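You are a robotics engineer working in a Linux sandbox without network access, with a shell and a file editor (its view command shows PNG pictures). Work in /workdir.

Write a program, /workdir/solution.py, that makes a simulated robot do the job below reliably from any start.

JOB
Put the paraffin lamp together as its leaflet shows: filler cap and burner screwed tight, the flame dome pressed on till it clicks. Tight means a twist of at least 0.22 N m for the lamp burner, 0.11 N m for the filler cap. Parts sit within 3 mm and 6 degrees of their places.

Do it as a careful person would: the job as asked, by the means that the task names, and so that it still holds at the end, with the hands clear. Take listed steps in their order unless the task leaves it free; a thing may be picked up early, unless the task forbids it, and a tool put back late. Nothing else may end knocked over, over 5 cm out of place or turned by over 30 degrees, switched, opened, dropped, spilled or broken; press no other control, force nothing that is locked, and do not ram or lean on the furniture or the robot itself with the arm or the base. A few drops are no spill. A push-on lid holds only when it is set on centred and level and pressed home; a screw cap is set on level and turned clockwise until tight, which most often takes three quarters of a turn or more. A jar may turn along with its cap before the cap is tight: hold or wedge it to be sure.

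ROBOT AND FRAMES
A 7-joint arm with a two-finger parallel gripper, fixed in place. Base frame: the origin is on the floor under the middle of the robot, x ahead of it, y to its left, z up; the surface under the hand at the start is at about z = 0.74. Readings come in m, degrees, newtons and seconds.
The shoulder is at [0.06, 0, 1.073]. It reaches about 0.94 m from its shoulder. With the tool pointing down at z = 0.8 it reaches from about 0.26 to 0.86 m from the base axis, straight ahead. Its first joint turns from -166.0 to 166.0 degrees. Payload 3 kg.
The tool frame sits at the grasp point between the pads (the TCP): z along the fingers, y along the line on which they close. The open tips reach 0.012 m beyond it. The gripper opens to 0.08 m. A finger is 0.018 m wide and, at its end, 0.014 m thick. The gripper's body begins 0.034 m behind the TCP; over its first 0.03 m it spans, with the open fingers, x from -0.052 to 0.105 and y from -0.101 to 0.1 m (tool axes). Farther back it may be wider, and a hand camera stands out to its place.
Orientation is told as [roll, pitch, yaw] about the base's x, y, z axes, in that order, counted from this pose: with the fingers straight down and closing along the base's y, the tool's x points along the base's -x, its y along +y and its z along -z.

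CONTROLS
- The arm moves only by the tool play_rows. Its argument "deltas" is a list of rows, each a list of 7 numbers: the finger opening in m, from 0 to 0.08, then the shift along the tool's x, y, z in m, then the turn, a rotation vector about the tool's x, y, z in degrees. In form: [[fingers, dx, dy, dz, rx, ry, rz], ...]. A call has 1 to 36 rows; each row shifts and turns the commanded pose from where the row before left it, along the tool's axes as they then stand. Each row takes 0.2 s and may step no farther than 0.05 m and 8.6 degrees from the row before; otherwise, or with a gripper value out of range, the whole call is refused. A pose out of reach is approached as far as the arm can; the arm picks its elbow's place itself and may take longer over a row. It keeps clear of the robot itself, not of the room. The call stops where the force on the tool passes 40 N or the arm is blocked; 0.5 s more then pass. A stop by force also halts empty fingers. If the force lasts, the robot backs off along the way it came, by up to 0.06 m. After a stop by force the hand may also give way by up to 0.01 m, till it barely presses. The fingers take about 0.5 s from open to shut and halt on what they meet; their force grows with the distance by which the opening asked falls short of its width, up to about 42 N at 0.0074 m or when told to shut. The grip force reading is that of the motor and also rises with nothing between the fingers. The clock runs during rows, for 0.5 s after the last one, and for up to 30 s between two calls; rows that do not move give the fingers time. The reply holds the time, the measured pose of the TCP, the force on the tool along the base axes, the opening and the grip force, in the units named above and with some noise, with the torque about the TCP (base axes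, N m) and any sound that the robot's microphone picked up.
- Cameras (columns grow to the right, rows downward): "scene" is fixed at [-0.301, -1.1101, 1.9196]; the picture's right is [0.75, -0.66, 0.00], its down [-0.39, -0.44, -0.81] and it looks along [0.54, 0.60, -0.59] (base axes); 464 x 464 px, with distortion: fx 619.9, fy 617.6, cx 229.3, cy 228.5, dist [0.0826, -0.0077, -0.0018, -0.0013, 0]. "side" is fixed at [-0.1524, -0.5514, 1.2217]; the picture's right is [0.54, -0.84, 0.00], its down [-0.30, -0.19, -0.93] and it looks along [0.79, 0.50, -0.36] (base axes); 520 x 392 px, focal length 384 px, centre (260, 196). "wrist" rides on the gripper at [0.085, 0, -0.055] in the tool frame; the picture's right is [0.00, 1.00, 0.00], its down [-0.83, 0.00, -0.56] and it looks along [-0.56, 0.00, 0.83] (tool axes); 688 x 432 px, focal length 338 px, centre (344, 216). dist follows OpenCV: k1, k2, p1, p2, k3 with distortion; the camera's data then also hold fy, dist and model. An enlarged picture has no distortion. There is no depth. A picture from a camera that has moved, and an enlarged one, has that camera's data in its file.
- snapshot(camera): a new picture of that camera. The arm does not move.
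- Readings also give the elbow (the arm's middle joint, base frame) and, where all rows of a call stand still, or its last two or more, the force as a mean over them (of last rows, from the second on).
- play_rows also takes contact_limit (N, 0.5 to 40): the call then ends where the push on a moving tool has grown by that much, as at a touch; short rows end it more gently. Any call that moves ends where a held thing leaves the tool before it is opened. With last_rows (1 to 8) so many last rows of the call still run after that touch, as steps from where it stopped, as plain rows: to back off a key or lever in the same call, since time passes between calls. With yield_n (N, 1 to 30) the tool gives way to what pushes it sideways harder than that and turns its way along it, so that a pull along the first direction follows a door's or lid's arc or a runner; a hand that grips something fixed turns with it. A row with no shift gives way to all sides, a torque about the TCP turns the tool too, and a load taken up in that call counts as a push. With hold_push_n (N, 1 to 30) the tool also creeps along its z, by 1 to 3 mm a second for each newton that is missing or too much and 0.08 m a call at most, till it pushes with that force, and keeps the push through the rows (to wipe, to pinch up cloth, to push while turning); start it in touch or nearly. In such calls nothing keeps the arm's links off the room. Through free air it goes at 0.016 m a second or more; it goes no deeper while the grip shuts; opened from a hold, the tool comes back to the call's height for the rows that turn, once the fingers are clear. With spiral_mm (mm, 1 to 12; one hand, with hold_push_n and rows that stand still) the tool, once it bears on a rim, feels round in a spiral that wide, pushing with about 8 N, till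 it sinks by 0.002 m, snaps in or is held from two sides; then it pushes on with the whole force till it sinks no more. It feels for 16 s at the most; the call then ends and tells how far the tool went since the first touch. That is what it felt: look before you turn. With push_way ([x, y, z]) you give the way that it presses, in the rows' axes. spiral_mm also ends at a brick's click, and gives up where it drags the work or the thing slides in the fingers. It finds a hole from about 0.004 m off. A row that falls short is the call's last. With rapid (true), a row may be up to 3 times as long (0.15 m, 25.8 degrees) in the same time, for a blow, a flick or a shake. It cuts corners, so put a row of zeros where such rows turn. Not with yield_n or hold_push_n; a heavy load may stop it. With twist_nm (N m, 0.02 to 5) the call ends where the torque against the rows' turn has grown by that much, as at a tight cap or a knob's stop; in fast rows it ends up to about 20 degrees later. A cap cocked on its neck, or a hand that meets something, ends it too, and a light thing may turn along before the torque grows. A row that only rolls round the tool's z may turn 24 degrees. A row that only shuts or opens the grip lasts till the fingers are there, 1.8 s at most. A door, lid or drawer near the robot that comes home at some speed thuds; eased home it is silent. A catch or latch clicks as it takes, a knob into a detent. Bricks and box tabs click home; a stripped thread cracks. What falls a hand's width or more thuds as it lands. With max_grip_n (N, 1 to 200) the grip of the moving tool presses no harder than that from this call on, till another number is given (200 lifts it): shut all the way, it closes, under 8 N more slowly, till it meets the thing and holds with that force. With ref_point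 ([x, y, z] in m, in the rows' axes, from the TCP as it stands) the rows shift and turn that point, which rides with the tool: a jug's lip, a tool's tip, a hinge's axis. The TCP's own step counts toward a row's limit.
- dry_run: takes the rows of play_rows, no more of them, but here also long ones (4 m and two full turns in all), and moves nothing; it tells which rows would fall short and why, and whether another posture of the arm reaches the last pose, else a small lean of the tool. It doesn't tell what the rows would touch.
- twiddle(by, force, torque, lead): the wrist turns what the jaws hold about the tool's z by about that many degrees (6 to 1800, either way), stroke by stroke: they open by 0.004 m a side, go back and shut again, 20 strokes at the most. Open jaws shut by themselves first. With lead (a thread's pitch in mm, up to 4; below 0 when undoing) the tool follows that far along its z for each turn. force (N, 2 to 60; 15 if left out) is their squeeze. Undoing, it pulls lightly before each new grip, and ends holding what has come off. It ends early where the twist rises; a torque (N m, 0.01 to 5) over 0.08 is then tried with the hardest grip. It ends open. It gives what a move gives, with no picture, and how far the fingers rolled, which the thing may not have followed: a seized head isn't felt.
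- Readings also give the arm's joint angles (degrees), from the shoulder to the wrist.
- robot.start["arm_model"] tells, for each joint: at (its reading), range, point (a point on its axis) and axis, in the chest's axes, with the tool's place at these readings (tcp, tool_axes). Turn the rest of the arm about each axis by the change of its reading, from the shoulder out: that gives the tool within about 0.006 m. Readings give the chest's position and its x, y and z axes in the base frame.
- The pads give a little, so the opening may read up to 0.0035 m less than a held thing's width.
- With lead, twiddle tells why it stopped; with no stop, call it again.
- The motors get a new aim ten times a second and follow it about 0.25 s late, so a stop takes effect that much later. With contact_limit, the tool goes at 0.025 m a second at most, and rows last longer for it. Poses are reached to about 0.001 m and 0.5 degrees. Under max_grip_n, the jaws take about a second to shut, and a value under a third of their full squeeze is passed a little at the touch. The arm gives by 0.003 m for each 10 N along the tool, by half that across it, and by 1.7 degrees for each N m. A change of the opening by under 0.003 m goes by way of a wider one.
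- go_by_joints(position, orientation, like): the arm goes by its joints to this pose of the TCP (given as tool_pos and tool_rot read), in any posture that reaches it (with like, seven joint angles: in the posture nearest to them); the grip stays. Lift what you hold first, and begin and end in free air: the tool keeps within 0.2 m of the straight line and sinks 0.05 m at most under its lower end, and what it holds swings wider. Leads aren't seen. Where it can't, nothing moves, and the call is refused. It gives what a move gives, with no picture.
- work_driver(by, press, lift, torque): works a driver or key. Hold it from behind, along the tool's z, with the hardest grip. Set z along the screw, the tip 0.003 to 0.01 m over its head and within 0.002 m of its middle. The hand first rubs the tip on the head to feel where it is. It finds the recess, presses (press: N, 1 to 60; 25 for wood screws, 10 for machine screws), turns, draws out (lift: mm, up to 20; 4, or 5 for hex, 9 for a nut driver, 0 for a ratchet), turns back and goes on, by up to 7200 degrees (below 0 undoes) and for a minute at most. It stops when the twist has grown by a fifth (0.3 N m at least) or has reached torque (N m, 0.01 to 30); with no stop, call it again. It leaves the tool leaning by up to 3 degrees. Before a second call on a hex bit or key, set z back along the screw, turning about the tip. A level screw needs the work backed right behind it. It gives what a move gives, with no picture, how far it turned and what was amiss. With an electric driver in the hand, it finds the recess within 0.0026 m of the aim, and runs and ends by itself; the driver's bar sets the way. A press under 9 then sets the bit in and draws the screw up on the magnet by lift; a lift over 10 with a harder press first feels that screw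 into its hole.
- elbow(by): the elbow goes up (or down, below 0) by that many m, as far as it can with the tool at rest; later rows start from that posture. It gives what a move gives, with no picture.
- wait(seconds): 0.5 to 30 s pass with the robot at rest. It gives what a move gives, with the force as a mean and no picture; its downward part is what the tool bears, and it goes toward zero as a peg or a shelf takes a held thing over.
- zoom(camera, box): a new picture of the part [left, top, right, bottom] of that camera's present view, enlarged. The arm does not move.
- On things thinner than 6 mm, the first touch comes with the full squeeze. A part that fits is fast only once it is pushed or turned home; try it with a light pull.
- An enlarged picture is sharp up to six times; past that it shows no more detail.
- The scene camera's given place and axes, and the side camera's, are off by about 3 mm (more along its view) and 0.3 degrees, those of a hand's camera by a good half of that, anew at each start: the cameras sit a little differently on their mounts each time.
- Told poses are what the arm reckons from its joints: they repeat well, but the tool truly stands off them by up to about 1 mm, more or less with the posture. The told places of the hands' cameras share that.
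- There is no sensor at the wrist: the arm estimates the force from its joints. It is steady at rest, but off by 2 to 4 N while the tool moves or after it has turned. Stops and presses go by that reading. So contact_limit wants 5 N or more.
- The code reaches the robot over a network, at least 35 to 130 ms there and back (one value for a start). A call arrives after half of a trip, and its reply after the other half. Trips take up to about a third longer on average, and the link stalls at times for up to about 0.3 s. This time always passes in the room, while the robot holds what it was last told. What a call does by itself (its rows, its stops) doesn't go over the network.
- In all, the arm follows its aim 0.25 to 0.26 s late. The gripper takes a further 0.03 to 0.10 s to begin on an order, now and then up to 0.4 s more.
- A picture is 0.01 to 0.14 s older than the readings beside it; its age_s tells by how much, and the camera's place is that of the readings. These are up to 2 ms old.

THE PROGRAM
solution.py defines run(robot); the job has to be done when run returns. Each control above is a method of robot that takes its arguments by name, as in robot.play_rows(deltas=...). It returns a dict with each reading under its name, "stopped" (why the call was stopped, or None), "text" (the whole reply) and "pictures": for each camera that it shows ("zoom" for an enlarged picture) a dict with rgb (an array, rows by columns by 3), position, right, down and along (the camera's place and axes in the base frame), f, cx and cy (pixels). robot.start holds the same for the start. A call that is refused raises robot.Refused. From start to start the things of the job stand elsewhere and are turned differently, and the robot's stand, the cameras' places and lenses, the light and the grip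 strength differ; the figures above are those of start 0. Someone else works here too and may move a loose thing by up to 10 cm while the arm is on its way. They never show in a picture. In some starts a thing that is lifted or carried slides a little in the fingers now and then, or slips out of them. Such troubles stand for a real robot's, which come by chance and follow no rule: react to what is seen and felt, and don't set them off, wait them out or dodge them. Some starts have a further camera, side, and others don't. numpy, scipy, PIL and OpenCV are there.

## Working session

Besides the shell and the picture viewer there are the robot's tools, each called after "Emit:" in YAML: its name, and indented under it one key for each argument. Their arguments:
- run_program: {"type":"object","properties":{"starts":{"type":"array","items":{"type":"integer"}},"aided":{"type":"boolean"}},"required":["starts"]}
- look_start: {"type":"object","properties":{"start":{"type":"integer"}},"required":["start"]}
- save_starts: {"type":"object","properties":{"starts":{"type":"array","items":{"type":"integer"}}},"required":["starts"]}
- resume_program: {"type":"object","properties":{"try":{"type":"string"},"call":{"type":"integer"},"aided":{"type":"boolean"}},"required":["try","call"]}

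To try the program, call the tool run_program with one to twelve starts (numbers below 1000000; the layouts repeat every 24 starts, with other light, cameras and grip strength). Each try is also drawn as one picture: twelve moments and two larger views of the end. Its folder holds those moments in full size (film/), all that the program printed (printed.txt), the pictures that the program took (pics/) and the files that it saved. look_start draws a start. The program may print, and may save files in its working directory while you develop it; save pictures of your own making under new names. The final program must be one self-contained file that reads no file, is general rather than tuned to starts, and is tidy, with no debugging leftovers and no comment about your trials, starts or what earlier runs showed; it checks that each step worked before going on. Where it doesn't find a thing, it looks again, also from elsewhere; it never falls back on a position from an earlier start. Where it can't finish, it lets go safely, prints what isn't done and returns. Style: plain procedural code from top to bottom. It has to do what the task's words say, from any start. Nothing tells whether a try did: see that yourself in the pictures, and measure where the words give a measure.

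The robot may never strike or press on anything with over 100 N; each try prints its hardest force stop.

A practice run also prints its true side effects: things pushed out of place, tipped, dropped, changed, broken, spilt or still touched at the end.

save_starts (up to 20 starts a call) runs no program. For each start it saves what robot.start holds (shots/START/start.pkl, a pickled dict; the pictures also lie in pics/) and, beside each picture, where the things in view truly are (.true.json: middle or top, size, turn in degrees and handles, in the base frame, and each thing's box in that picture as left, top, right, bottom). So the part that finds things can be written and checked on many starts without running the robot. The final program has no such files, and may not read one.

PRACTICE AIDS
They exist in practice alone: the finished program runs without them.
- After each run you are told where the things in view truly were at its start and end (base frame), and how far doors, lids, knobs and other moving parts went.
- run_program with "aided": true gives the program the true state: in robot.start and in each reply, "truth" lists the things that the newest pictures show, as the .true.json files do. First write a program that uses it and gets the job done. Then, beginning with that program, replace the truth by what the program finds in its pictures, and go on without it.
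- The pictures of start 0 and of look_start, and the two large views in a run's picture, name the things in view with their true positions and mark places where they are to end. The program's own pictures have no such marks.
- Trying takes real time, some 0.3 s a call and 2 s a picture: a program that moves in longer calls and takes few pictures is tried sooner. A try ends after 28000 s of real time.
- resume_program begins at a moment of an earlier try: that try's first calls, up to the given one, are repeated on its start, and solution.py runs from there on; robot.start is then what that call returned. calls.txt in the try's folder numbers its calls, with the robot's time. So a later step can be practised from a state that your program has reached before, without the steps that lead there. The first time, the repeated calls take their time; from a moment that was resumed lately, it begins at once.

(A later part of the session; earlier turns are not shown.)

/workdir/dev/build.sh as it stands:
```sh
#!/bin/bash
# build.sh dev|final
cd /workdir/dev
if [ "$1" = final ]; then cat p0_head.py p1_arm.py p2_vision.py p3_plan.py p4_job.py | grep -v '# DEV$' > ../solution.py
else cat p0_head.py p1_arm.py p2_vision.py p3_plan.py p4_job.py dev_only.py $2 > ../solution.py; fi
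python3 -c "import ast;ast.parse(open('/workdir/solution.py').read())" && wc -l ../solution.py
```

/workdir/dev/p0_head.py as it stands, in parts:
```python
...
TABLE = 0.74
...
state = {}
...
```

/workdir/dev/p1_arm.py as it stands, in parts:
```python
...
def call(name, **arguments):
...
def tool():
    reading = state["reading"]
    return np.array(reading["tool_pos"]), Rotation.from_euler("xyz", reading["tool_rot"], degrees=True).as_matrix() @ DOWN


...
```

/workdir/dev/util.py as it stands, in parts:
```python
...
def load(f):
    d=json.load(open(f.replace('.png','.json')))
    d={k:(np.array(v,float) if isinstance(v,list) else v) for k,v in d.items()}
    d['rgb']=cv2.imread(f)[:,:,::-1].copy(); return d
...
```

```bash
cd /workdir && cat runs/016_start5/log.txt | cut -c1-200 | grep -v travel | sed -n 1,200p; ls runs/016_start5 | head -20
```

```text
20 t24 prism leaflet [0.954 -0.128 0.74] -86 0.581
20 t24 prism holder [0.678 -0.244 0.74] 276 0.655
20 t24 found tank 0.714 0.334 err[ 0.5 -0.5]
20 t24 found shade 0.79 0.403 err[ 0.5 -1. ]
20 t24 found ring 0.752 0.636 err[ 2.  -1.5]
20 t24 found burner 0.656 0.638 err[0.5 1.5]
20 t24 found dome 0.687 0.755 err[2. 0.]
20 t24 found wick 0.575 0.585 err[1.5 1. ]
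20 t24 found cap 0.69 0.806 err[ 2.  -0.5]
20 t24 found chimney 0.506 0.358 err[ 0.5 -1. ]
38 t66 cal [0.151 0.065 0.106 0.217 0.046 0.065 0.16] [1.01 0.061 -1] [-0.115 0.18 0.042] -1.16
39 t69 pick cap ((0.71 0) (0.23 15) (-inf 25) (-inf 35) (-inf 45) (-inf 55) (0.57 -15)) [-9.6 25.5 -0 127 -0 27.3 -79.6]
43 t86 measure (cap) 0.668 0.856 [1.12 0.602 0] err[1.1 0.1] fit01
49 t93 lower [0.377 0.298 -0.043] (1.3 0.5 2.6) None
54 t97 grip cap 0.0259 27.1 [0.377 0.398 -0.043]
55 t97 inhand cap 0.38 0.931 [0.276 -0.634 -1.1] [-0.003 -0.376 -0] fit02
63 t106 inhand cap 0.387 0.921 [0.112 -0.53 -0.691] [-0.03 -0.392 -0] fit03
64 t106 measure (spout) 0.581 0.859 [-0.056 -0.531 0]  fit04
77 t121 lower [-0.2 0.2 5.1] (-0.4 -0.2 -0.4) None
77 t121 set cap 0.1 err[0.2 0.6]
80 t124 measure (cap) 0.414 0.952 [0.5 -0.9 1.6] err[ 0.8 -0.4] fit05
80 t124 placed cap [0.5 -0.9 1.6] [-0.098 -0.238]
80 t124 screw cap -195 105
91 t137 lower [0.158 0.001 0.057] (2.5 -0.4 -0.5) None
96 t145 stroke 225 [0.058 -0.099 -1.04] (-4 3.2 4.5) (-0.27 -0.31 -0.04) False
105 t159 stroke 451 [0.2 -0.5 -2.6] (-3.5 2.3 7.6) (-0.16 -0.17 0.05) False
114 t173 stroke 677 [0.4 -0.6 -3.6] (-2.2 2.2 4.4) (-0.24 -0.19 0.02) False
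123 t188 stroke 903 [0.6 -0.3 -5] (-4.6 1.4 5) (0.06 -0.29 0) False
132 t200 stroke 954 [0.6 0.1 -5.1] (-3.1 -1.4 0) (0.06 -0.27 0.1) True
138 t205 probe [0 0.1 0.18 0.18 0.25 0.11 0.15 0.15] [0.6 0.2 -5.3]
147 t216 stroke 1.11e+03 [0.6 -0.5 -6.7] (0 0.6 2.4) (-0.18 0.06 -0.06) True
153 t221 probe [0 -0.06 0.07 -0.07 -0.03 0.04 0.07 0] [0.7 -0.2 -6.7]
162 t230 stroke 1.14e+03 [0.7 -0.3 -6.5] (2.4 -0.7 0.5) (-0.02 0.15 0) True
168 t235 probe [0 0 0.26 0.18 0.07 0 0.03 0.11] [0.6 -0.1 -6.6]
177 t243 stroke 1.17e+03 [0.4 -0.3 -6.8] (2.7 2.2 -0.9) (-0.3 0.21 0.2) True
183 t248 probe [0 0.2 0.22 0.15 0.08 0.12 0.16 0.13] [0.5 0 -6.8]
191 t259 stroke 1.32e+03 [0.1 -1.4 -8] (0.9 1.7 1.9) (-0.2 0.13 -0.08) True
197 t263 probe [0 -0.08 0.15 0.13 0.1 0.01 0.17 -0.03] [0.3 -0.8 -8]
206 t273 stroke 1.35e+03 [0.5 0 -6.8] (-1 0.4 1.4) (0.03 -0.04 0.02) True
212 t278 probe [0 0.02 0.32 0.09 0.1 0.19 0.01 0.13] [0.8 0.1 -6.9]
221 t287 stroke 1.41e+03 [0.4 0.5 -7.1] (0.4 2.1 0.8) (-0.04 0.07 -0.08) True
227 t291 probe [0 -0.08 0.08 0.11 0.03 0.1 0.02 0.14] [0.5 1 -7]
236 t300 stroke 1.44e+03 [-0.4 0 -6.3] (-1.1 1.2 -1.5) (-0.01 -0.09 0.16) True
238 t302 probe [0 0.16 0.24 0.29] [-0.4 0.2 -6.4]
247 t309 stroke 1.46e+03 [-0 0.2 -6.6] (-2.3 1.1 -0.6) (-0.06 -0.08 0.18) True
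253 t314 probe [0 0.18 0.14 0.33 0.13 0.13 0.06 0.15] [0.6 0.5 -6.7]
262 t323 stroke 1.49e+03 [0.1 0 -7] (0.1 0.9 -1.1) (-0.08 0.02 0.1) True
268 t327 probe [0 0.1 0.37 0.17 0.11 0.16 0.05 0.18] [0.1 0.6 -6.9]
276 t335 stroke 1.52e+03 [0.2 -0.4 -6.5] (0.2 0.9 -1.3) (-0.15 0.02 0.09) True
282 t339 probe [0 0.09 0.21 0.15 0.1 -0.03 -0.03 0.06] [0.4 0.1 -6.5]
291 t348 stroke 1.55e+03 [-0.1 0.2 -6.6] (0.2 0 -1.1) (-0.1 -0.03 0.12) True
295 t351 probe [0 0.12 0.4 0.21 0.19 0.22] [-0 0.7 -6.7]
304 t359 stroke 1.57e+03 [-0 0.4 -6.2] (0.7 0 0.8) (0.05 0.09 0.09) True
306 t360 probe [0 0.09 0.31 0.33] [0.1 0.5 -6.2]
310 t364 measure (cap) 0.126 0.887 [3 -0.3 1] err[1.3 0.2] fit06
310 t364 screwed cap [3 -0.3 1]
311 t365 pick wick ((1.48 0)) [-26.7 20.5 -0 123 -0 36.7 -167]
317 t371 measure (wick) 0.66 0.721 [0.057 0.184 0] err[0.6 0.2] fit07
323 t379 lower [-0.657 0.416 -0.343] (0.9 -0.3 2.8) None
328 t384 grip wick 0.0183 27.2 [0.143 -0.084 -0.143]
329 t384 inhand wick 0.431 0.74 [0.264 -0.458 0.174] [-0.185 0.354 0] fit08
337 t392 inhand wick 0.589 0.697 [-0.087 -0.099 0.044] [-0.058 -0.299 0] fit09
338 t392 measure (neck) 0.576 0.61 [2.7 0.2 0] err[ 1.1 -0.2] fit10
340 t398 lower [-0.1 -0.268 -1.2] (-0.2 -0.4 1.5) None
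348 t409 lower [0.7 -0.2 5.1] (-0.2 0.3 0.1) None
348 t409 set wick 0.103 err[ 0.  -0.3]
351 t412 measure (wick) 0.61 0.718 [1.5 0.2 0.7] err[0.6 0. ] fit11
351 t412 placed wick [1.5 0.2 0.7] [0.012 -0.316]
352 t414 pick burner ((1.48 0)) [-24.4 38 -0 93.7 -0 48.4 -164]
359 t420 measure (burner) 0.597 0.697 [0.121 -0.644 0] err[ 0.6 -0.1] fit12
365 t427 lower [0.179 -0.056 -0.443] (1.1 0.3 2.9) None
370 t432 grip burner 0.0524 26.5 [0.079 0.044 0.157]
371 t432 inhand burner 0.437 0.84 [0.268 -0.733 -0.915] [0.19 -0.016 -0] fit13
378 t439 inhand burner 0.528 0.848 [0.53 -0.536 -1.09] [0.159 -0.041 -0] fit14
379 t439 measure (neck wick) 0.667 0.763 [0.003 0.282 0] err[1.1 0.1] fit15
385 t446 lower [0.137 0.155 -0.4] (0.6 -0.5 0.7) None
386 t449 lower [-0.3 -0.4 4.2] (0.3 1.5 1.5) None
386 t449 set burner -0.8 err[ 0.9 -0.4]
389 t452 measure (burner) 0.592 0.813 [0.68 -0.17 0.681] err[ 1.8 -0.1] fit16
389 t452 placed burner [0.68 -0.17 0.681] [-0.075 -0.076]
389 t452 screw burner -195 105
400 t464 lower [0.42 0.64 0.857] (0.4 -1 1.7) None
407 t474 stroke 226 [-1.3 0.7 -1.7] (-11.1 5.7 8.6) (-0.12 -0.41 -0.09) False
416 t489 stroke 452 [-1.6 0.8 -2.5] (-7.8 4.7 8.2) (-0.02 -0.24 0.15) False
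425 t502 stroke 678 [-1.3 0.4 -4.3] (-4.8 0.8 7.5) (0.14 -0.17 -0.11) False
434 t518 stroke 904 [-1 0.5 -5.4] (-5.8 2.5 7.1) (0.04 -0.41 0.05) False
441 t531 stroke 1.1e+03 [-1.2 -0.5 -7] (-2.2 3.2 2.1) (-0.5 -0.08 -0.06) True
443 t532 probe [0 -0.06 0.56 0.49] [-0.7 -0.8 -6.8]
452 t543 stroke 1.12e+03 [0.1 0 -6.6] (0.8 1.5 -0.9) (-0.03 0.09 0.02) True
454 t544 probe [0 0.02 0.46 0.39] [-0.2 0 -6.7]
458 t548 measure (burner) 0.57 0.781 [-0.275 0.893 0.926] err[ 0.8 -0. ] fit17
458 t548 screwed burner [-0.275 0.893 0.926]
459 t550 pick dome ((1.48 0)) [-11.9 15.3 -0 141 -0 23.8 -182]
466 t557 measure (dome) 0.793 0.896 [-0.424 -1.09 0] err[ 0.6 -0.1] fit18
472 t564 lower [0.124 -0.213 0.157] (-0.3 -0.5 2.4) None
477 t569 grip dome 0.0342 27 [0.424 0.087 -0.143]
478 t569 inhand dome 0.436 0.919 [0.06 -0.621 -0.452] [0.127 -0.037 0] fit19
486 t577 inhand dome 0.839 0.945 [0.45 -0.045 -0.066] [0.094 -0.119 -0] fit20
487 t577 measure (burner) 0.676 0.773 [0.438 0.105 0] err[1.2 0.1] fit21
493 t583 lower [-0.371 0.635 0.501] (-0.2 -0.8 0) None
498 t590 HEARD snap play_rows
498 t590 lower [-0.9 0.6 3.7] (-4.1 -0.2 2.1) snap
498 t590 set dome -1.3 err[ 0.5 -0.3]
499 t591 HEARD pop play_rows
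501 t593 measure (dome) 0.742 0.896 [-0.181 0.898 -0.128] err[1.3 0.1] fit22
501 t593 placed dome [-0.181 0.898 -0.128] [0.121 -0.042]
508 t602 HEARD snap play_rows
512 t608 HEARD pop play_rows
514 t611 HEARD snap play_rows
515 t612 lower [0.1 0.1 12] (-0.5 -0.2 0.5) None
516 t613 HEARD pop play_rows
516 t613 pressed 1.96 snappopsnappop
518 t614 measure (dome) 0.787 0.871 [0.086 0.041 0.002] err[1.4 0.1] fit23
518 t614 dome [-0.1 0.9 1.4]
519 t616 pick ring ((1.46 0)) [19.1 14.5 -0 148 -0 17 -171]
524 t622 measure (ring) 0.799 0.615 [-0.6 -1.3 0] err[1.4 0.2] fit24
530 t629 lower [-0.302 0.223 0.057] (0.9 -0.6 2) None
535 t634 grip ring 0.0589 26.5 [-0.302 0.223 0.157]
536 t634 inhand ring 0.719 0.782 [0.307 -0.146 -0.886] [0.115 -0.145 -0] fit25
544 t643 inhand ring 0.738 0.81 [0.308 -0.212 -1.01] [0.079 -0.057 -0] fit26
545 t643 measure (burner) 0.393 0.48 [0.057 -0.082 0] err[ 1.3 -0. ] fit27
549 t649 lower [0.28 -0.129 0.5] (1 -2.3 0.4) None
551 t653 lower [-0.1 0.2 4.6] (-0.7 -0.3 1.1) None
551 t653 set ring -0.4 err[ 1.5 -0.7]
554 t656 measure (ring) 0.761 0.765 [0.267 0.835 0.739] err[ 1.8 -0.1] fit28
554 t656 placed ring [0.267 0.835 0.739] [-0.347 -0.16]
555 t658 pick chimney ((1.49 0)) [16.2 26.8 -0 103 -0 50.6 -164]
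558 t661 measure (chimney) 0.547 0.713 [-0.469 -0.511 0] err[ 1.  -0.5] fit29
564 t669 lower [0.069 0.411 0.457] (0 -0.2 0.6) None
569 t673 grip chimney 0.0365 26.6 [-0.231 0.411 -0.343]
570 t673 inhand chimney 0.529 0.804 [0.484 0.723 -0.432] [-0.256 0.051 0] fit30
578 t682 inhand chimney 0.556 0.763 [0.993 0.49 -0.625] [-0.24 0.06 -0] fit31
579 t682 measure (burner ring) 0.787 0.749 [0.044 0.121 0] err[1.3 0.1] fit32
585 t689 lower [0.108 0.055 0.002] (1.3 -0.6 -0.1) None
588 t694 lower [-0.6 -0.1 4.6] (0.8 2.2 -0.1) None
588 t694 set chimney -0.398 err[0.8 0.1]
591 t697 measure (chimney) 0.547 0.69 [-0.285 -0.447 0.621] err[ 2.3 -0.2] fit33
591 t697 placed chimney [-0.285 -0.447 0.621] [-0.172 -0.023]
592 t698 pick shade ((0.89 62)) [50 48 -21.3 88.2 -88.4 28.6 -52.2]
596 t705 measure (shade) 0.748 0.474 [-0.277 -1.04 0] err[ 1.2 -0. ] fit34
602 t712 lower [-0.314 -0.022 -0.123] (-0.8 -0.1 1.6) None
607 t717 grip shade 0.0503 27.2 [0.286 1.28 0.077]
608 t717 inhand shade 0.737 0.951 [0.754 -0.368 -1.23] [0.079 0.092 -0] fit35
616 t727 inhand shade 0.433 0.892 [0.3 -0.9 -1.4] [0.065 -0.011 0] fit36
617 t727 measure (burner ring chimney) 0.72 0.545 [-0.382 -0.202 0] err[ 1.  -0.1] fit37
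624 t745 lower [-0.2 0.2 2.3] (-0.4 0.6 -0.1) None
625 t748 lower [0.3 0.1 5] (-0.6 0.3 0.9) None
625 t748 set shade -0.00959 err[ 0.8 -1.1]
628 t751 measure (shade) 0.68 0.705 [0.4 1.2 1.8] err[0.6 0.2] fit38
628 t751 placed shade [0.4 1.2 1.8] [0.164 -0.077]
calls.txt
film
film.png
fit01.jpg
fit01.pkl
fit02.jpg
fit02.pkl
fit03.jpg
fit03.pkl
fit04.jpg
fit04.pkl
fit05.jpg
fit05.pkl
fit06.jpg
fit06.pkl
fit07.jpg
fit07.pkl
fit08.jpg
fit08.pkl
fit09.jpg
```

```bash
cd /workdir && sed -n 490,522p runs/016_start5/calls.txt | cut -c1-260; ls; ls runs; cat start0/pics/000_wrist.json | head -40; ls start0 start0/pics
```

```text
490 580.6 s play_rows
491 581.4 s play_rows
492 582.2 s play_rows
493 583.4 s play_rows
494 584.2 s play_rows
495 585.0 s play_rows
496 585.8 s play_rows
497 586.5 s play_rows
498 589.6 s play_rows
499 590.8 s play_rows
500 592.6 s play_rows
501 592.7 s zoom
502 594.4 s go_by_joints
503 595.8 s play_rows
504 596.6 s play_rows
505 597.4 s play_rows
506 598.3 s play_rows
507 599.0 s play_rows
508 601.9 s play_rows
509 603.0 s wait
510 604.8 s play_rows
511 606.1 s wait
512 607.9 s play_rows
513 609.0 s wait
514 610.8 s play_rows
515 611.9 s wait
516 613.3 s play_rows
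517 614.5 s play_rows
518 614.6 s zoom
519 615.9 s play_rows
520 618.4 s go_by_joints
521 619.9 s go_by_joints
522 620.7 s play_rows
dev
mont.py
pics
runs
shots
solution.py
start0
tmp
002_start0
003_start3
004_start5
005_start5
006_start5
007_start5
008_start5
009_start5
010_start5
011_start0
011_start1
011_start10
011_start11
011_start2
011_start3
011_start4
011_start5
011_start6
011_start7
011_start8
011_start9
012_start5
013_start5
014_start5
015_start5
016_start0
016_start5
{"position": [0.3055, -0.1472, 1.1239], "right": [0.0018, 1.0, -0.0018], "down": [0.8269, -0.0005, 0.5622], "along": [0.5622, -0.0025, -0.827], "f": 337.7, "cx": 344.0, "cy": 216.0, "age_s": 0.021}start0:
pics

start0/pics:
000_scene.json
000_scene.png
000_side.json
000_side.png
000_wrist.json
000_wrist.png
```

```bash
cd /workdir && ls tmp pics shots | head -100; cat runs/016_start5/printed.txt | head -20; ls runs/016_start5/film; ls runs/016_start5/pics | head -80
```

```text
pics:

shots:
0
1
10
11
2
3
4
5
6
7
8
9

tmp:
a.png
b.png
col.py
fit_burner.png
fit_cap.png
fit_chimney.png
fit_dome.png
fit_hub.png
fit_p shade.png
fit_ring.png
fit_tank.png
fit_wick.png
lf.py
lf2.py
lg.sh
scenes.png
sv.py
sv2.py
t_plan.py
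t_spout.py
t_survey.py
t_why.py
wrists.png
00_0s.png
01_40s.png
02_82s.png
03_104s.png
04_145s.png
05_182s.png
06_254s.png
07_314s.png
08_434s.png
09_536s.png
10_695s.png
11_752s.png
000_scene.json
000_scene.png
000_side.json
000_side.png
000_wrist.json
000_wrist.png
004_wrist.json
004_wrist.png
007_wrist.json
007_wrist.png
009_wrist.json
009_wrist.png
011_wrist.json
011_wrist.png
014_wrist.json
014_wrist.png
019_wrist.json
019_wrist.png
021_wrist.json
021_wrist.png
023_wrist.json
023_wrist.png
026_zoom.json
026_zoom.png
030_zoom.json
030_zoom.png
032_zoom.json
032_zoom.png
035_zoom.json
035_zoom.png
037_zoom.json
037_zoom.png
040_zoom.json
040_zoom.png
044_zoom.json
044_zoom.png
046_zoom.json
046_zoom.png
053_zoom.json
053_zoom.png
067_zoom.json
067_zoom.png
077_zoom.json
077_zoom.png
078_zoom.json
078_zoom.png
097_zoom.json
097_zoom.png
346_zoom.json
346_zoom.png
354_zoom.json
354_zoom.png
366_zoom.json
366_zoom.png
375_zoom.json
375_zoom.png
376_zoom.json
376_zoom.png
390_zoom.json
390_zoom.png
398_zoom.json
398_zoom.png
410_zoom.json
410_zoom.png
418_zoom.json
418_zoom.png
419_zoom.json
419_zoom.png
429_zoom.json
429_zoom.png
502_zoom.json
502_zoom.png
510_zoom.json
510_zoom.png
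523_zoom.json
523_zoom.png
531_zoom.json
531_zoom.png
532_zoom.json
532_zoom.png
```

```bash
cd /workdir && ls runs/002_start0/pics runs/003_start3/pics | grep png | head -60; cat shots/5/pics/*wrist.true.json | head -c 3500
```

```text
000_scene.png
000_side.png
000_wrist.png
001_zoom.png
002_zoom.png
003_zoom.png
004_zoom.png
005_zoom.png
006_zoom.png
007_zoom.png
000_scene.png
000_side.png
000_wrist.png
002_zoom.png
005_zoom.png
007_zoom.png
010_zoom.png
012_zoom.png
015_zoom.png
017_zoom.png
019_zoom.png
022_zoom.png
024_zoom.png
026_zoom.png
029_zoom.png
031_zoom.png
034_zoom.png
036_zoom.png
039_zoom.png
{"time_s": 0.0, "things": [{"name": "lamp tank", "centre": [0.673, 0.029, 0.78], "size": [0.156, 0.156, 0.08], "yaw": 1.0, "tilt": 0, "foot_top_z": [0.74, 0.82], "box": [208, 240, 320, 348]}, {"name": "wick tube", "centre": [0.57, -0.257, 0.78], "size": [0.031, 0.031, 0.079], "yaw": 51.0, "tilt": 0, "foot_top_z": [0.74, 0.819], "box": [0, 223, 59, 270]}, {"name": "shade ring", "centre": [0.472, 0.142, 0.746], "size": [0.115, 0.115, 0.013], "yaw": 143.0, "tilt": 0, "foot_top_z": [0.74, 0.753], "box": [293, 114, 390, 207]}, {"name": "lamp chimney", "centre": [0.686, 0.182, 0.807], "size": [0.053, 0.053, 0.135], "yaw": 99.0, "tilt": 0, "foot_top_z": [0.74, 0.875], "box": [351, 276, 389, 373]}, {"name": "lamp shade", "centre": [0.739, 0.387, 0.782], "size": [0.106, 0.106, 0.084], "yaw": -171.0, "tilt": 0, "foot_top_z": [0.74, 0.824], "box": [457, 285, 529, 338]}, {"name": "filler cap", "centre": [0.6, -0.091, 0.749], "size": [0.027, 0.027, 0.017], "yaw": -82.0, "tilt": 0, "foot_top_z": [0.74, 0.757], "box": [165, 236, 189, 258]}, {"name": "lamp burner", "centre": [0.687, -0.285, 0.799], "size": [0.059, 0.059, 0.031], "yaw": -84.0, "tilt": 0, "foot_top_z": [0.784, 0.815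], "box": [14, 301, 69, 338]}, {"name": "flame dome", "centre": [0.53, -0.1, 0.757], "size": [0.034, 0.034, 0.035], "yaw": 71.0, "tilt": 0, "foot_top_z": [0.74, 0.775], "box": [134, 190, 172, 225]}]}
```

View /workdir/runs/016_start5/fit23.jpg

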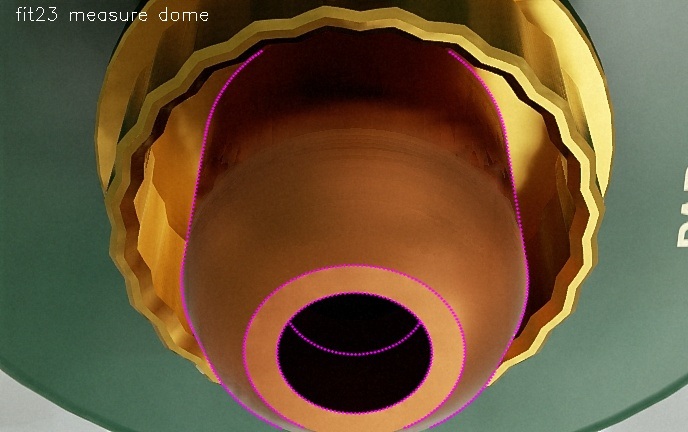

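```bash
cd /workdir && python3 mont.py tmp/a.png 4 400 runs/002_start0/pics/00[1-7]_zoom.png; cat mont.py | head -20
```

```text
import sys, cv2, numpy as np
def mont(files, cols, out, w=None):
    ims=[cv2.imread(f) for f in files]
    ims=[i for i in ims if i is not None]
    if w: ims=[cv2.resize(i,(w,int(i.shape[0]*w/i.shape[1])),interpolation=cv2.INTER_AREA if w<i.shape[1] else cv2.INTER_CUBIC) for i in ims]
    H=max(i.shape[0] for i in ims); W=max(i.shape[1] for i in ims)
    rows=(len(ims)+cols-1)//cols
    M=np.zeros((rows*H,cols*W,3),np.uint8)
    for k,i in enumerate(ims):
        r,c=divmod(k,cols); M[r*H:r*H+i.shape[0],c*W:c*W+i.shape[1]]=i
    cv2.imwrite(out,M)
if __name__=='__main__':
    out=sys.argv[1]; cols=int(sys.argv[2]); w=int(sys.argv[3])
    mont(sys.argv[4:],cols,out,w or None)
```

View /workdir/tmp/a.png

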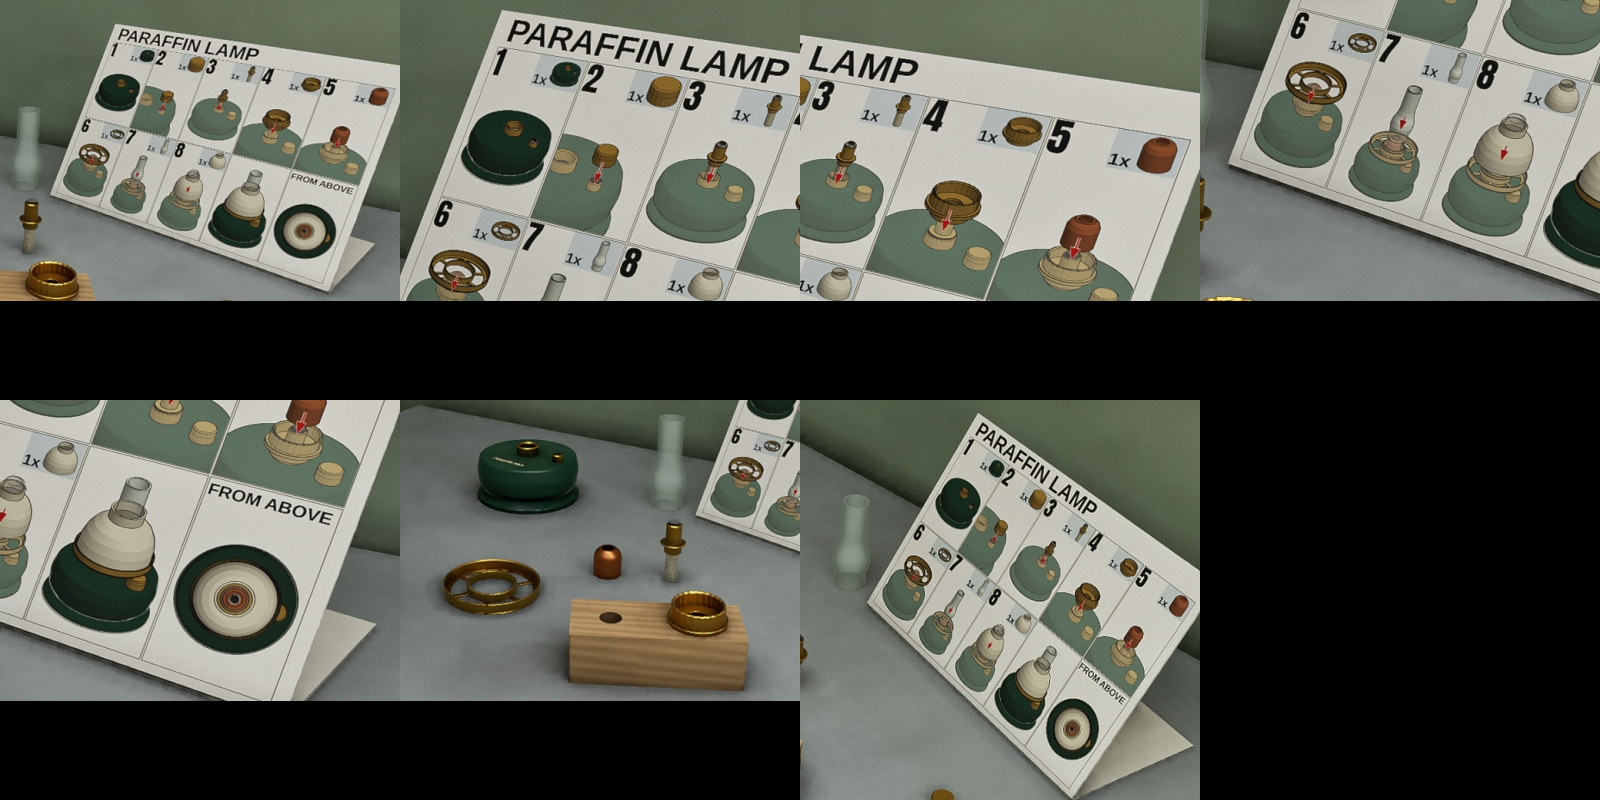

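```bash
cd /workdir && grep -il "snap\|pop" runs/0*/printed.txt runs/0*/log.txt 2>/dev/null; grep -i "snap\|pop" runs/00*/printed.txt runs/010*/printed.txt | cut -c1-250 | head -20
python3 - <<'E'
import json,glob
for k in range(12):
    d={}
    for f in glob.glob(f'shots/{k}/pics/*.true.json'):
        for t in json.load(open(f))['things']: d[t['name']]=t
    print(k,[ (n,d[n]['centre'][:2],d[n].get('foot_top_z')) for n in ('wick tube','wooden wick holder','lamp burner') if n in d])
E
cat > dev/x1.py <<'E'

def init(robot):
    start = robot.start
    model = {key: np.array(value, float) for key, value in start["arm_model"].items()} if "arm_model" in start else None
    chest = np.array(start["chest position"])
    state.update(robot=robot, reading=start, model=model, chest=chest, shoulder=chest + model["point"][0], opening=0.0,
                 table=TABLE, mount=np.zeros(6), things={}, lamp=["tank", "neck", "spout"], held=None, sounds="")
def stepz(dz, w=0.0, tag=''):
    r=call('play_rows',deltas=[[w,0,0,dz,0,0,0],[w,0,0,0,0,0,0],[w,0,0,0,0,0,0],[w,0,0,0,0,0,0]])
    print(tag,'%.1f'%(r['tool_pos'][2]*1000-740),r['force'],r['wrist_torque'],r.get('heard') or '',r['stopped'] or '')
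    return r
def run(robot):
    init(robot)
    print(robot.start['text'])
    z0=tool()[0][2]
    print(z0)
    for k in range(80):
        r=stepz(0.0005 if k>3 else .004)
        if r['force'][2]>25: break
    print(r['text'])
    for k in range(40):
        r=stepz(-0.0005,tag='up')
        if r['force'][2]<-6 : break
    print(r['text'])
E
dev/build.sh dev x1.py; grep -n "^48[6-9]\|^49[0-9]" runs/016_start5/calls.txt
```

```text
runs/007_start5/printed.txt
runs/013_start5/log.txt
runs/016_start0/log.txt
runs/016_start5/log.txt
runs/007_start5/printed.txt:press [0.6728, 0.0292, 0.854] [0.0, -0.1, 0.0] F [-3.1, -0.5, 13.4] Tz 0.08 w 0.0342  {'heard': 'snap'}
0 [('wick tube', [0.695, -0.204], [0.74, 0.819]), ('wooden wick holder', [0.515, -0.265], [0.74, 0.795]), ('lamp burner', [0.534, -0.3], [0.784, 0.815])]
1 [('wick tube', [0.773, -0.265], [0.74, 0.819]), ('lamp burner', [0.627, -0.38], [0.784, 0.815])]
2 [('wick tube', [0.639, -0.205], [0.74, 0.819]), ('lamp burner', [0.532, -0.329], [0.784, 0.815])]
3 [('wick tube', [0.683, -0.286], [0.74, 0.819]), ('lamp burner', [0.497, -0.415], [0.784, 0.815])]
4 [('wick tube', [0.753, -0.51], [0.74, 0.819]), ('wooden wick holder', [0.491, -0.41], [0.74, 0.795]), ('lamp burner', [0.476, -0.447], [0.784, 0.815])]
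5 [('wick tube', [0.57, -0.257], [0.74, 0.819]), ('lamp burner', [0.687, -0.285], [0.784, 0.815])]
6 [('wick tube', [0.766, -0.348], [0.74, 0.819]), ('lamp burner', [0.683, -0.353], [0.784, 0.815])]
7 [('wick tube', [0.492, -0.52], [0.74, 0.819]), ('lamp burner', [0.69, -0.417], [0.784, 0.815])]
8 [('wick tube', [0.501, -0.4], [0.74, 0.819]), ('wooden wick holder', [0.44, -0.194], [0.74, 0.795]), ('lamp burner', [0.436, -0.234], [0.784, 0.815])]
9 [('wick tube', [0.779, -0.515], [0.74, 0.819]), ('lamp burner', [0.656, -0.427], [0.784, 0.815])]
10 [('wick tube', [0.674, -0.445], [0.74, 0.819]), ('wooden wick holder', [0.557, -0.404], [0.74, 0.795]), ('lamp burner', [0.574, -0.44], [0.784, 0.815])]
11 [('wick tube', [0.685, -0.163], [0.74, 0.819]), ('lamp burner', [0.626, -0.4], [0.784, 0.815])]
1036 ../solution.py
486:486 577.2 s zoom
487:487 577.5 s zoom
488:488 579.0 s play_rows
489:489 579.8 s play_rows
490:490 580.6 s play_rows
491:491 581.4 s play_rows
492:492 582.2 s play_rows
493:493 583.4 s play_rows
494:494 584.2 s play_rows
495:495 585.0 s play_rows
496:496 585.8 s play_rows
497:497 586.5 s play_rows
498:498 589.6 s play_rows
499:499 590.8 s play_rows
```

Emit:
resume_program:
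  try: "016_start5"
  call: 497
  aided: true

```text
start 5: the program ran to its end; ended at 694 s after 77 calls; force stops 0; side effects: pl dome is still touched; picture: runs/017_start5/film.png
truly, at the start (base frame, m): lamp tank middle [0.673, 0.029, 0.78], turned 1.0 degrees; wick tube middle [0.57, -0.257, 0.78], turned 51.0 degrees; shade ring middle [0.472, 0.142, 0.746], turned 143.0 degrees; lamp chimney middle [0.686, 0.182, 0.807], turned 99.0 degrees; lamp shade middle [0.739, 0.387, 0.782], turned -171.0 degrees; filler cap middle [0.6, -0.091, 0.749], turned -82.0 degrees; lamp burner middle [0.687, -0.285, 0.799], turned -84.0 degrees; flame dome middle [0.53, -0.1, 0.757], turned 71.0 degrees
truly, at the end (base frame, m): lamp tank middle [0.675, 0.03, 0.78], turned 1.0 degrees; wick tube middle [0.676, 0.03, 0.809], turned 82.0 degrees; shade ring middle [0.472, 0.142, 0.746], turned 143.0 degrees; lamp chimney middle [0.686, 0.182, 0.807], turned 99.0 degrees; lamp shade middle [0.739, 0.387, 0.782], turned -171.0 degrees; filler cap middle [0.73, 0.031, 0.816], turned -71.0 degrees; lamp burner middle [0.675, 0.03, 0.826], turned -69.0 degrees; flame dome middle [0.675, 0.029, 0.852], turned 84.0 degrees; wooden wick holder middle [0.682, -0.245, 0.768], turned -84.0 degrees; lamp leaflet middle [0.953, -0.129, 0.873], turned -87.0 degrees
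0007, 0.0001, 1.0729]
chest axes: [[1.0, 0.0, 0.0008], [0.0, 1.0, 0.0], [-0.0008, 0.0, 1.0]]
up 113.9 [-9.3, 0.5, 24.8] [0.34, 0.14, -0.02]  
up 113.9 [-9.2, 0.6, 24.8] [0.31, 0.12, -0.01]  
up 113.9 [-8.7, 0.7, 22.6] [0.29, 0.08, -0.03]  
up 113.9 [-8.4, 1.2, 22.6] [0.22, 0.06, -0.03]  
up 113.9 [-7.4, 1.7, 20.5] [0.15, 0.07, 0.05]  
up 113.9 [-8.0, 1.6, 20.2] [0.16, 0.0, -0.03]  
up 114.0 [-7.9, 1.2, 18.4] [0.2, 0.0, 0.02]  
up 114.0 [-8.1, 1.0, 18.1] [0.15, -0.05, 0.01]  
up 114.0 [-7.3, 0.7, 16.1] [0.17, -0.02, 0.07]  
up 114.0 [-7.0, 0.4, 16.1] [0.21, -0.06, 0.05]  
up 114.0 [-6.4, 0.4, 14.2] [0.24, -0.04, 0.03]  
up 114.0 [-6.2, 0.6, 14.4] [0.28, -0.06, -0.05]  
up 114.0 [-5.9, 0.7, 14.0] [0.26, -0.01, -0.02]  
up 114.0 [-5.5, 0.8, 12.2] [0.28, -0.02, 0.03]  
up 114.0 [-5.7, 0.7, 12.7] [0.3, 0.01, -0.02]  
up 114.0 [-2.4, -0.4, 9.7] [0.31, -0.08, 0.05]  
up 114.0 [-1.9, -0.4, 9.9] [0.34, -0.01, 0.07]  
up 114.0 [-1.5, -0.3, 8.2] [0.29, -0.07, 0.0]  
up 114.0 [-1.2, -0.3, 8.0] [0.28, -0.08, 0.04]  
up 114.0 [-0.5, -0.1, 6.3] [0.26, -0.12, 0.03] pop 
up 114.0 [-0.4, 0.1, 6.2] [0.23, -0.1, 0.02]  
up 114.0 [0.8, 0.5, 4.5] [0.22, -0.12, 0.13]  
up 114.0 [0.9, 0.7, 4.6] [0.19, -0.16, 0.12]  
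up 114.1 [1.3, 0.5, 2.5] [0.13, -0.24, 0.03]  
up 114.1 [1.1, 0.3, 2.4] [0.15, -0.27, 0.0]  
up 114.4 [1.6, 0.6, 0.8] [0.15, -0.3, -0.07]  
up 114.1 [-0.9, 1.4, -0.5] [0.22, -0.15, -0.03] snap 
up 114.1 [3.4, 0.8, -3.0] [0.27, -0.16, -0.07]  
up 114.1 [3.9, 0.6, -2.8] [0.28, -0.08, -0.07]  
up 116.9 [0.0, -0.5, 0.9] [0.19, -0.03, -0.01] pop 
up 117.8 [0.3, -0.7, 0.5] [0.1, 0.01, 0.09]  
up 117.8 [0.3, -0.9, 0.6] [0.13, 0.03, 0.08]  
up 118.8 [-0.5, -1.1, 0.6] [0.11, -0.08, -0.09]  
up 118.8 [-0.5, -1.0, 0.7] [0.04, -0.11, -0.06]  
up 119.7 [-0.4, -1.1, 0.8] [0.16, -0.14, -0.09]  
up 119.7 [-0.5, -1.2, 0.8] [0.17, -0.17, -0.12]  
up 120.7 [-0.2, -1.3, 0.9] [0.17, 0.0, -0.1]  
up 120.7 [-0.3, -1.5, 0.8] [0.16, -0.04, -0.12]  
up 121.7 [1.5, 1.7, 0.1] [0.17, -0.02, -0.02]  
up 121.7 [1.5, 1.9, 0.2] [0.17, -0.02, -0.04]  
clock: 693.5
tool_pos: [0.6769, 0.029, 0.8617]
tool_rot: [0.0, -0.1, 179.9]
force: [1.5, 1.9, 0.2]
mean force: [1.55, 1.84, 0.15]
wrist_torque: [0.17, -0.02, -0.04]
width: 0.0339
finger_force: 26.4
joint angles: [0.1, 28.2, 2.7, 112.3, -2.1, 39.7, -175.8]
elbow: [0.2819, 0.0039, 1.312]
joints allow a turn about the tool's z of: [330.0, -60.0]
chest position: [0.0001, -0.0001, 1.0729]
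chest axes: [[1.0, 0.0, 0.0], [0.0, 1.0, -0.0001], [0.0, 0.0001, 1.0]]
```

```bash
cd /workdir && grep -v "^joint\|^elbow\|^chest" runs/017_start5/printed.txt | head -62
```

```text
clock: 586.5
tool_pos: [0.6766, 0.0289, 0.8751]
tool_rot: [0.2, -0.2, 179.9]
force: [-0.3, 0.2, 0.3]
wrist_torque: [0.13, 0.01, 0.1]
width: 0.0342
finger_force: 27.1
0.8751
 130.3 [0.2, 0.6, 3.0] [0.31, -0.08, 0.06]  
 126.4 [-0.9, 1.7, 2.7] [0.21, 0.07, 0.12]  
 122.7 [-0.6, -0.5, 2.8] [0.17, -0.08, 0.13]  
 118.1 [0.7, 1.7, 1.4] [0.23, -0.07, 0.09]  
 118.0 [-0.6, 2.1, 1.1] [0.23, -0.04, 0.16]  
 117.9 [-0.5, 2.1, 1.1] [0.23, -0.03, 0.15]  
 116.7 [-1.0, 0.2, 1.3] [0.19, 0.03, 0.15]  
 116.7 [-1.2, 0.0, 1.2] [0.19, 0.0, 0.15]  
 115.7 [-2.1, 2.1, 1.4] [0.06, -0.04, 0.07]  
 115.6 [-2.0, 2.0, 1.2] [0.08, -0.03, 0.11]  
 115.6 [-2.0, 2.0, 1.3] [0.08, -0.04, 0.1]  
 115.3 [-0.9, 0.9, 3.6] [0.01, 0.09, 0.11]  
 114.5 [-4.5, 2.3, 5.3] [0.22, 0.01, -0.07] snap 
 114.5 [-4.8, 1.7, 4.8] [0.21, -0.06, 0.01]  
 114.5 [-3.1, 1.0, 5.3] [0.27, -0.02, 0.01]  
 114.5 [-5.3, 1.6, 7.6] [0.21, 0.04, 0.05]  
 114.4 [-5.1, 1.8, 7.9] [0.22, 0.07, 0.07]  
 114.5 [-4.5, 0.6, 10.0] [0.19, 0.09, 0.07]  
 114.5 [-4.4, 0.7, 9.9] [0.15, 0.09, 0.07]  
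 114.5 [-5.3, 0.5, 11.7] [0.13, 0.1, 0.07]  
 114.5 [-5.2, 0.5, 11.5] [0.14, 0.1, 0.06]  
 114.3 [-5.6, 0.7, 13.1] [0.15, 0.13, 0.08]  
 114.3 [-5.4, 0.5, 13.0] [0.14, 0.13, 0.1]  
 114.0 [-6.5, 0.5, 14.8] [0.19, 0.02, 0.03]  
 114.0 [-6.2, 0.3, 14.7] [0.22, 0.06, 0.03]  
 114.0 [-6.4, 0.3, 14.6] [0.22, 0.03, 0.03]  
 114.0 [-8.2, 0.0, 17.2] [0.22, 0.02, 0.03]  
 114.0 [-8.0, 0.0, 17.2] [0.24, 0.09, 0.02]  
 114.0 [-6.5, 1.1, 18.7] [0.25, 0.14, 0.05]  
 114.0 [-6.3, 1.0, 18.4] [0.27, 0.12, 0.03]  
 114.0 [-7.5, 0.9, 20.4] [0.26, 0.11, 0.0]  
 114.0 [-7.5, 1.0, 20.5] [0.25, 0.08, 0.01]  
 114.0 [-8.3, 0.9, 22.4] [0.27, 0.1, 0.01]  
 114.0 [-8.3, 0.8, 22.5] [0.29, 0.09, 0.02]  
 113.9 [-9.3, 0.9, 24.6] [0.27, 0.13, -0.03]  
 113.9 [-9.2, 0.7, 24.6] [0.29, 0.13, -0.01]  
 113.9 [-10.5, 0.5, 26.5] [0.31, 0.13, -0.03]  
clock: 637.8
tool_pos: [0.6769, 0.0297, 0.8539]
tool_rot: [0.0, 0.0, 179.9]
force: [-10.5, 0.5, 26.5]
mean force: [-10.37, 0.59, 26.6]
wrist_torque: [0.31, 0.13, -0.03]
width: 0.0342
finger_force: 27.1
up 113.9 [-9.3, 0.5, 24.8] [0.34, 0.14, -0.02]  
up 113.9 [-9.2, 0.6, 24.8] [0.31, 0.12, -0.01]  
up 113.9 [-8.7, 0.7, 22.6] [0.29, 0.08, -0.03]  
up 113.9 [-8.4, 1.2, 22.6] [0.22, 0.06, -0.03]  
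up 113.9 [-7.4, 1.7, 20.5] [0.15, 0.07, 0.05]  
up 113.9 [-8.0, 1.6, 20.2] [0.16, 0.0, -0.03]  
up 114.0 [-7.9, 1.2, 18.4] [0.2, 0.0, 0.02]  
up 114.0 [-8.1, 1.0, 18.1] [0.15, -0.05, 0.01]  
up 114.0 [-7.3, 0.7, 16.1] [0.17, -0.02, 0.07]  
```

```bash
cd /workdir && grep -n -B14 -A14 "snap" runs/007_start5/printed.txt | cut -c1-220; cat dev/exp_help.py; grep -n -i "dome" dev/e*.py | cut -c1-200; grep -i -B3 -A3 "HEARD" runs/013_start5/log.txt runs/016_start0/log.txt | cut -c1-200
```

```text
57-turn [0.6728, 0.0299, 0.8402] [0.0, 0.1, -98.1] F [-9.8, 8.7, 9.9] Tz 0.0 w 0.0531  
58-turn [0.6729, 0.0292, 0.8401] [0.0, 0.3, 142.3] F [-3.9, 0.5, 9.1] Tz 0.06 w 0.0524  
59-turn [0.6726, 0.029, 0.8398] [0.0, 0.1, 94.4] F [-6.5, 3.2, 10.0] Tz 0.02 w 0.0524  
60-turn [0.6725, 0.0294, 0.8395] [0.0, 0.0, 46.2] F [-6.7, 3.2, 11.7] Tz -0.03 w 0.0524  
61-turn [0.6724, 0.0298, 0.8393] [0.0, 0.0, -1.6] F [-7.1, 2.7, 11.1] Tz 0.1 w 0.0524  
62-turn [0.6729, 0.0295, 0.8391] [0.0, -0.1, -44.3] F [-2.8, 4.7, 2.4] Tz -0.04 w 0.0524 stopped in row 6: the torque grew by the amount asked; the c 
63-rest [0.6729, 0.0295, 0.8391] [0.0, -0.1, -44.1] F [-3.43, 3.81, 2.91] Tz -0.41 w 0.0524  
64-{'name': 'lamp burner', 'centre': [0.673, 0.03, 0.826], 'size': [0.059, 0.059, 0.031], 'yaw': 90.0, 'tilt': 0, 'foot_top_z': [0.811, 0.842]} {'name': 'lamp tank', 'centre': [0.673, 0.03, 0.78], 'size': [0.156, 0.156, 
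65-grip flame dome [0.5292, -0.1003, 0.7662] [0.3, -0.3, -0.1] F [-3.77, 2.94, 1.69] Tz 0.04 w 0.0342  
66-lifted [0.5303, -0.0994, 0.9069] [0.3, -0.3, -0.1] F [-3.2, 3.5, -1.4] Tz -0.12 w 0.0342  
67-down [0.6727, 0.0292, 0.8543] [0.0, 0.1, 0.0] F [2.2, -0.1, 1.4] Tz -0.03 w 0.0342 stopped in row 22: the force on the tool changed by as much  
68-press [0.6728, 0.0292, 0.8541] [0.0, 0.0, 0.0] F [0.8, -0.2, 5.3] Tz 0.0 w 0.0342  
69-press [0.6728, 0.0292, 0.8541] [0.0, 0.0, 0.0] F [0.2, -0.2, 7.3] Tz 0.03 w 0.0342  
70-press [0.6728, 0.0292, 0.8541] [0.0, 0.0, 0.0] F [-0.8, -0.2, 9.2] Tz 0.07 w 0.0342  
71:press [0.6728, 0.0292, 0.854] [0.0, -0.1, 0.0] F [-3.1, -0.5, 13.4] Tz 0.08 w 0.0342  {'heard': 'snap'}
72-press [0.6728, 0.0292, 0.854] [0.0, -0.1, 0.0] F [-3.6, -0.7, 14.4] Tz 0.03 w 0.0342  
73-press [0.6728, 0.0292, 0.854] [0.0, -0.2, 0.1] F [-6.1, -0.7, 18.9] Tz 0.03 w 0.0342  
74-press [0.6728, 0.0292, 0.854] [0.0, -0.2, 0.1] F [-6.8, -0.8, 20.7] Tz -0.01 w 0.0342  
75-press [0.6728, 0.0292, 0.8539] [0.0, -0.2, 0.1] F [-8.2, -0.6, 24.5] Tz 0.05 w 0.0342  
76-{'name': 'flame dome', 'centre': [0.673, 0.03, 0.844], 'size': [0.034, 0.034, 0.035], 'yaw': 70.0, 'tilt': 0, 'foot_top_z': [0.827, 0.862]}
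def at(name,z): return np.array([*TRUTH[name]['centre'][:2],TABLE+z])
def pick(name,z,w,yaw,pitch=0):
    R=tool_axes(yaw,pitch); p=at(name,z)
    hop(p+0.12*UP,R); set_fingers(w); glide(p+.03*UP,R); settle(p+.03*UP,R); glide(p,step=.005); set_fingers(0.); say('grip '+name)
    glide(p+.14*UP); say('lifted')
def say(tag=''):
    r=state['reading']
    print(tag,r.get('tool_pos'),r.get('tool_rot'),'F',r.get('mean force',r.get('force')),'Tz',r.get('wrist_torque')[2],'w',r.get('width'),(r.get('stopped') or '')[:60], {k:v for k,v in r.items() if k not in('clock','tool_pos','tool_rot','force','mean force','wrist_torque','width','finger_force','stopped','text','pictures','truth','joint angles','elbow','chest position','chest axes','arm_model',"joints allow a turn about the tool's z of") and not k.startswith('stopped')} or '')
def screw(w,tw,y0=190):
    for s in range(4):
        for k in range(6):
            call('play_rows',deltas=[[0,0,0,0,0,0,8]]*6,hold_push_n=10,twist_nm=tw); say('turn')
            if state['reading']['stopped']: return
        set_fingers(w); p=tool()[0]; glide(p,tool_axes(30)); glide(p,tool_axes(120)); glide(p,tool_axes(y0)); settle(p,tool_axes(y0)); set_fingers(0.)
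def down(p,R,depth):
    hop(p+.05*UP,R); glide(p,R); settle(p,R)
    glide(p-depth*UP,step=.0015,contact_limit=7); say('down'); 
def show(name):
    p=np.array([.5,-.15,1.0]); hop(p,tool_axes(60,60)); zoom_fixed('side',p,.045); hop(p,tool_axes(0))
dev/e1.py:4:    for name,rad in [('lamp tank',.1),('filler cap',.025),('wick tube',.05),('lamp burner',.045),('flame dome',.03),('shade ring',.07),('lamp chimney',.085),('lamp shade',.07)]:
dev/e3.py:4:    for name,rad,d in [('lamp tank',.095,.25),('filler cap',.022,.22),('wick tube',.05,.22),('lamp burner',.042,.21),('flame dome',.03,.22),('shade ring',.065,.22),('lamp chimney',.08,.27)
dev/e4.py:39:    pick('flame dome',.027,.055,0)
dev/e4.py:45:    set_fingers(.05); glide(tool()[0]+.1*UP); call('snapshot',camera='wrist'); print(TRUTH['flame dome'])
runs/013_start5/log.txt-317 t444 inhand dome 0.498 0.932 [-1.1 -0.5 2.1] [0.091 -0.511 0] fit20
runs/013_start5/log.txt-318 t444 measure (burner) 0.699 0.801 [0.137 0.469 0] err[0.2 1.2] fit21
runs/013_start5/log.txt-324 t451 lower [-0.123 -0.611 -0.7] (0.4 2.3 0.3) None
runs/013_start5/log.txt:329 t457 HEARD snap play_rows
runs/013_start5/log.txt-329 t457 lower [-0.3 -0.9 3] (-8.9 -6.4 10.2) snap
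runs/013_start5/log.txt-329 t457 set dome 0.000396 err[-0.2 -1. ]
runs/013_start5/log.txt:331 t459 HEARD pop play_rows
runs/013_start5/log.txt-333 t461 measure (dome) 0.542 0.881 [0.1 0.1 -1.8] err[0.4 0.9] fit22
runs/013_start5/log.txt-333 t461 placed dome [0.1 0.1 -1.8] [0.038 -0.136]
runs/013_start5/log.txt-334 t462 pick ring ((1.47 0)) [18.8 14.4 -0 148 -0 17.2 -101]
--
runs/016_start0/log.txt-390 t508 inhand dome 0.336 0.924 [0.683 0.953 -0.557] [-0.065 -0.267 0.001] fit20
runs/016_start0/log.txt-391 t508 measure (burner) 0.658 0.771 [-0.245 -0.332 0] err[ 1.2 -2.8] fit21
runs/016_start0/log.txt-397 t515 lower [0.697 0.361 0.499] (-0.3 0.8 -0.2) None
runs/016_start0/log.txt:402 t521 HEARD snap play_rows
runs/016_start0/log.txt-402 t521 lower [0.5 1 3.5] (2 0.8 0.1) snap
runs/016_start0/log.txt-402 t521 set dome -1.5 err[ 0.4 -1.5]
runs/016_start0/log.txt:403 t522 HEARD pop play_rows
runs/016_start0/log.txt-405 t524 measure (dome) 0.711 0.891 [1.19 -0.411 0.028] err[ 1.1 -2.8] fit22
runs/016_start0/log.txt-405 t524 placed dome [1.19 -0.411 0.028] [0.344 0.053]
runs/016_start0/log.txt-405 t524 travel 0.0231 0.0208 (0 3 0)
runs/016_start0/log.txt:412 t536 HEARD snap play_rows
runs/016_start0/log.txt-414 t538 lower [0.2 0.2 11.4] (-9.5 -0.6 19.2) None
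runs/016_start0/log.txt:415 t540 HEARD pop play_rows
runs/016_start0/log.txt-415 t540 pressed 1.38 snappop
runs/016_start0/log.txt-417 t541 measure (dome) 0.74 0.863 [0.045 -0.06 -0.1] err[ 1.1 -2.9] fit23
runs/016_start0/log.txt-417 t541 dome [1.2 -0.5 1.4]
```

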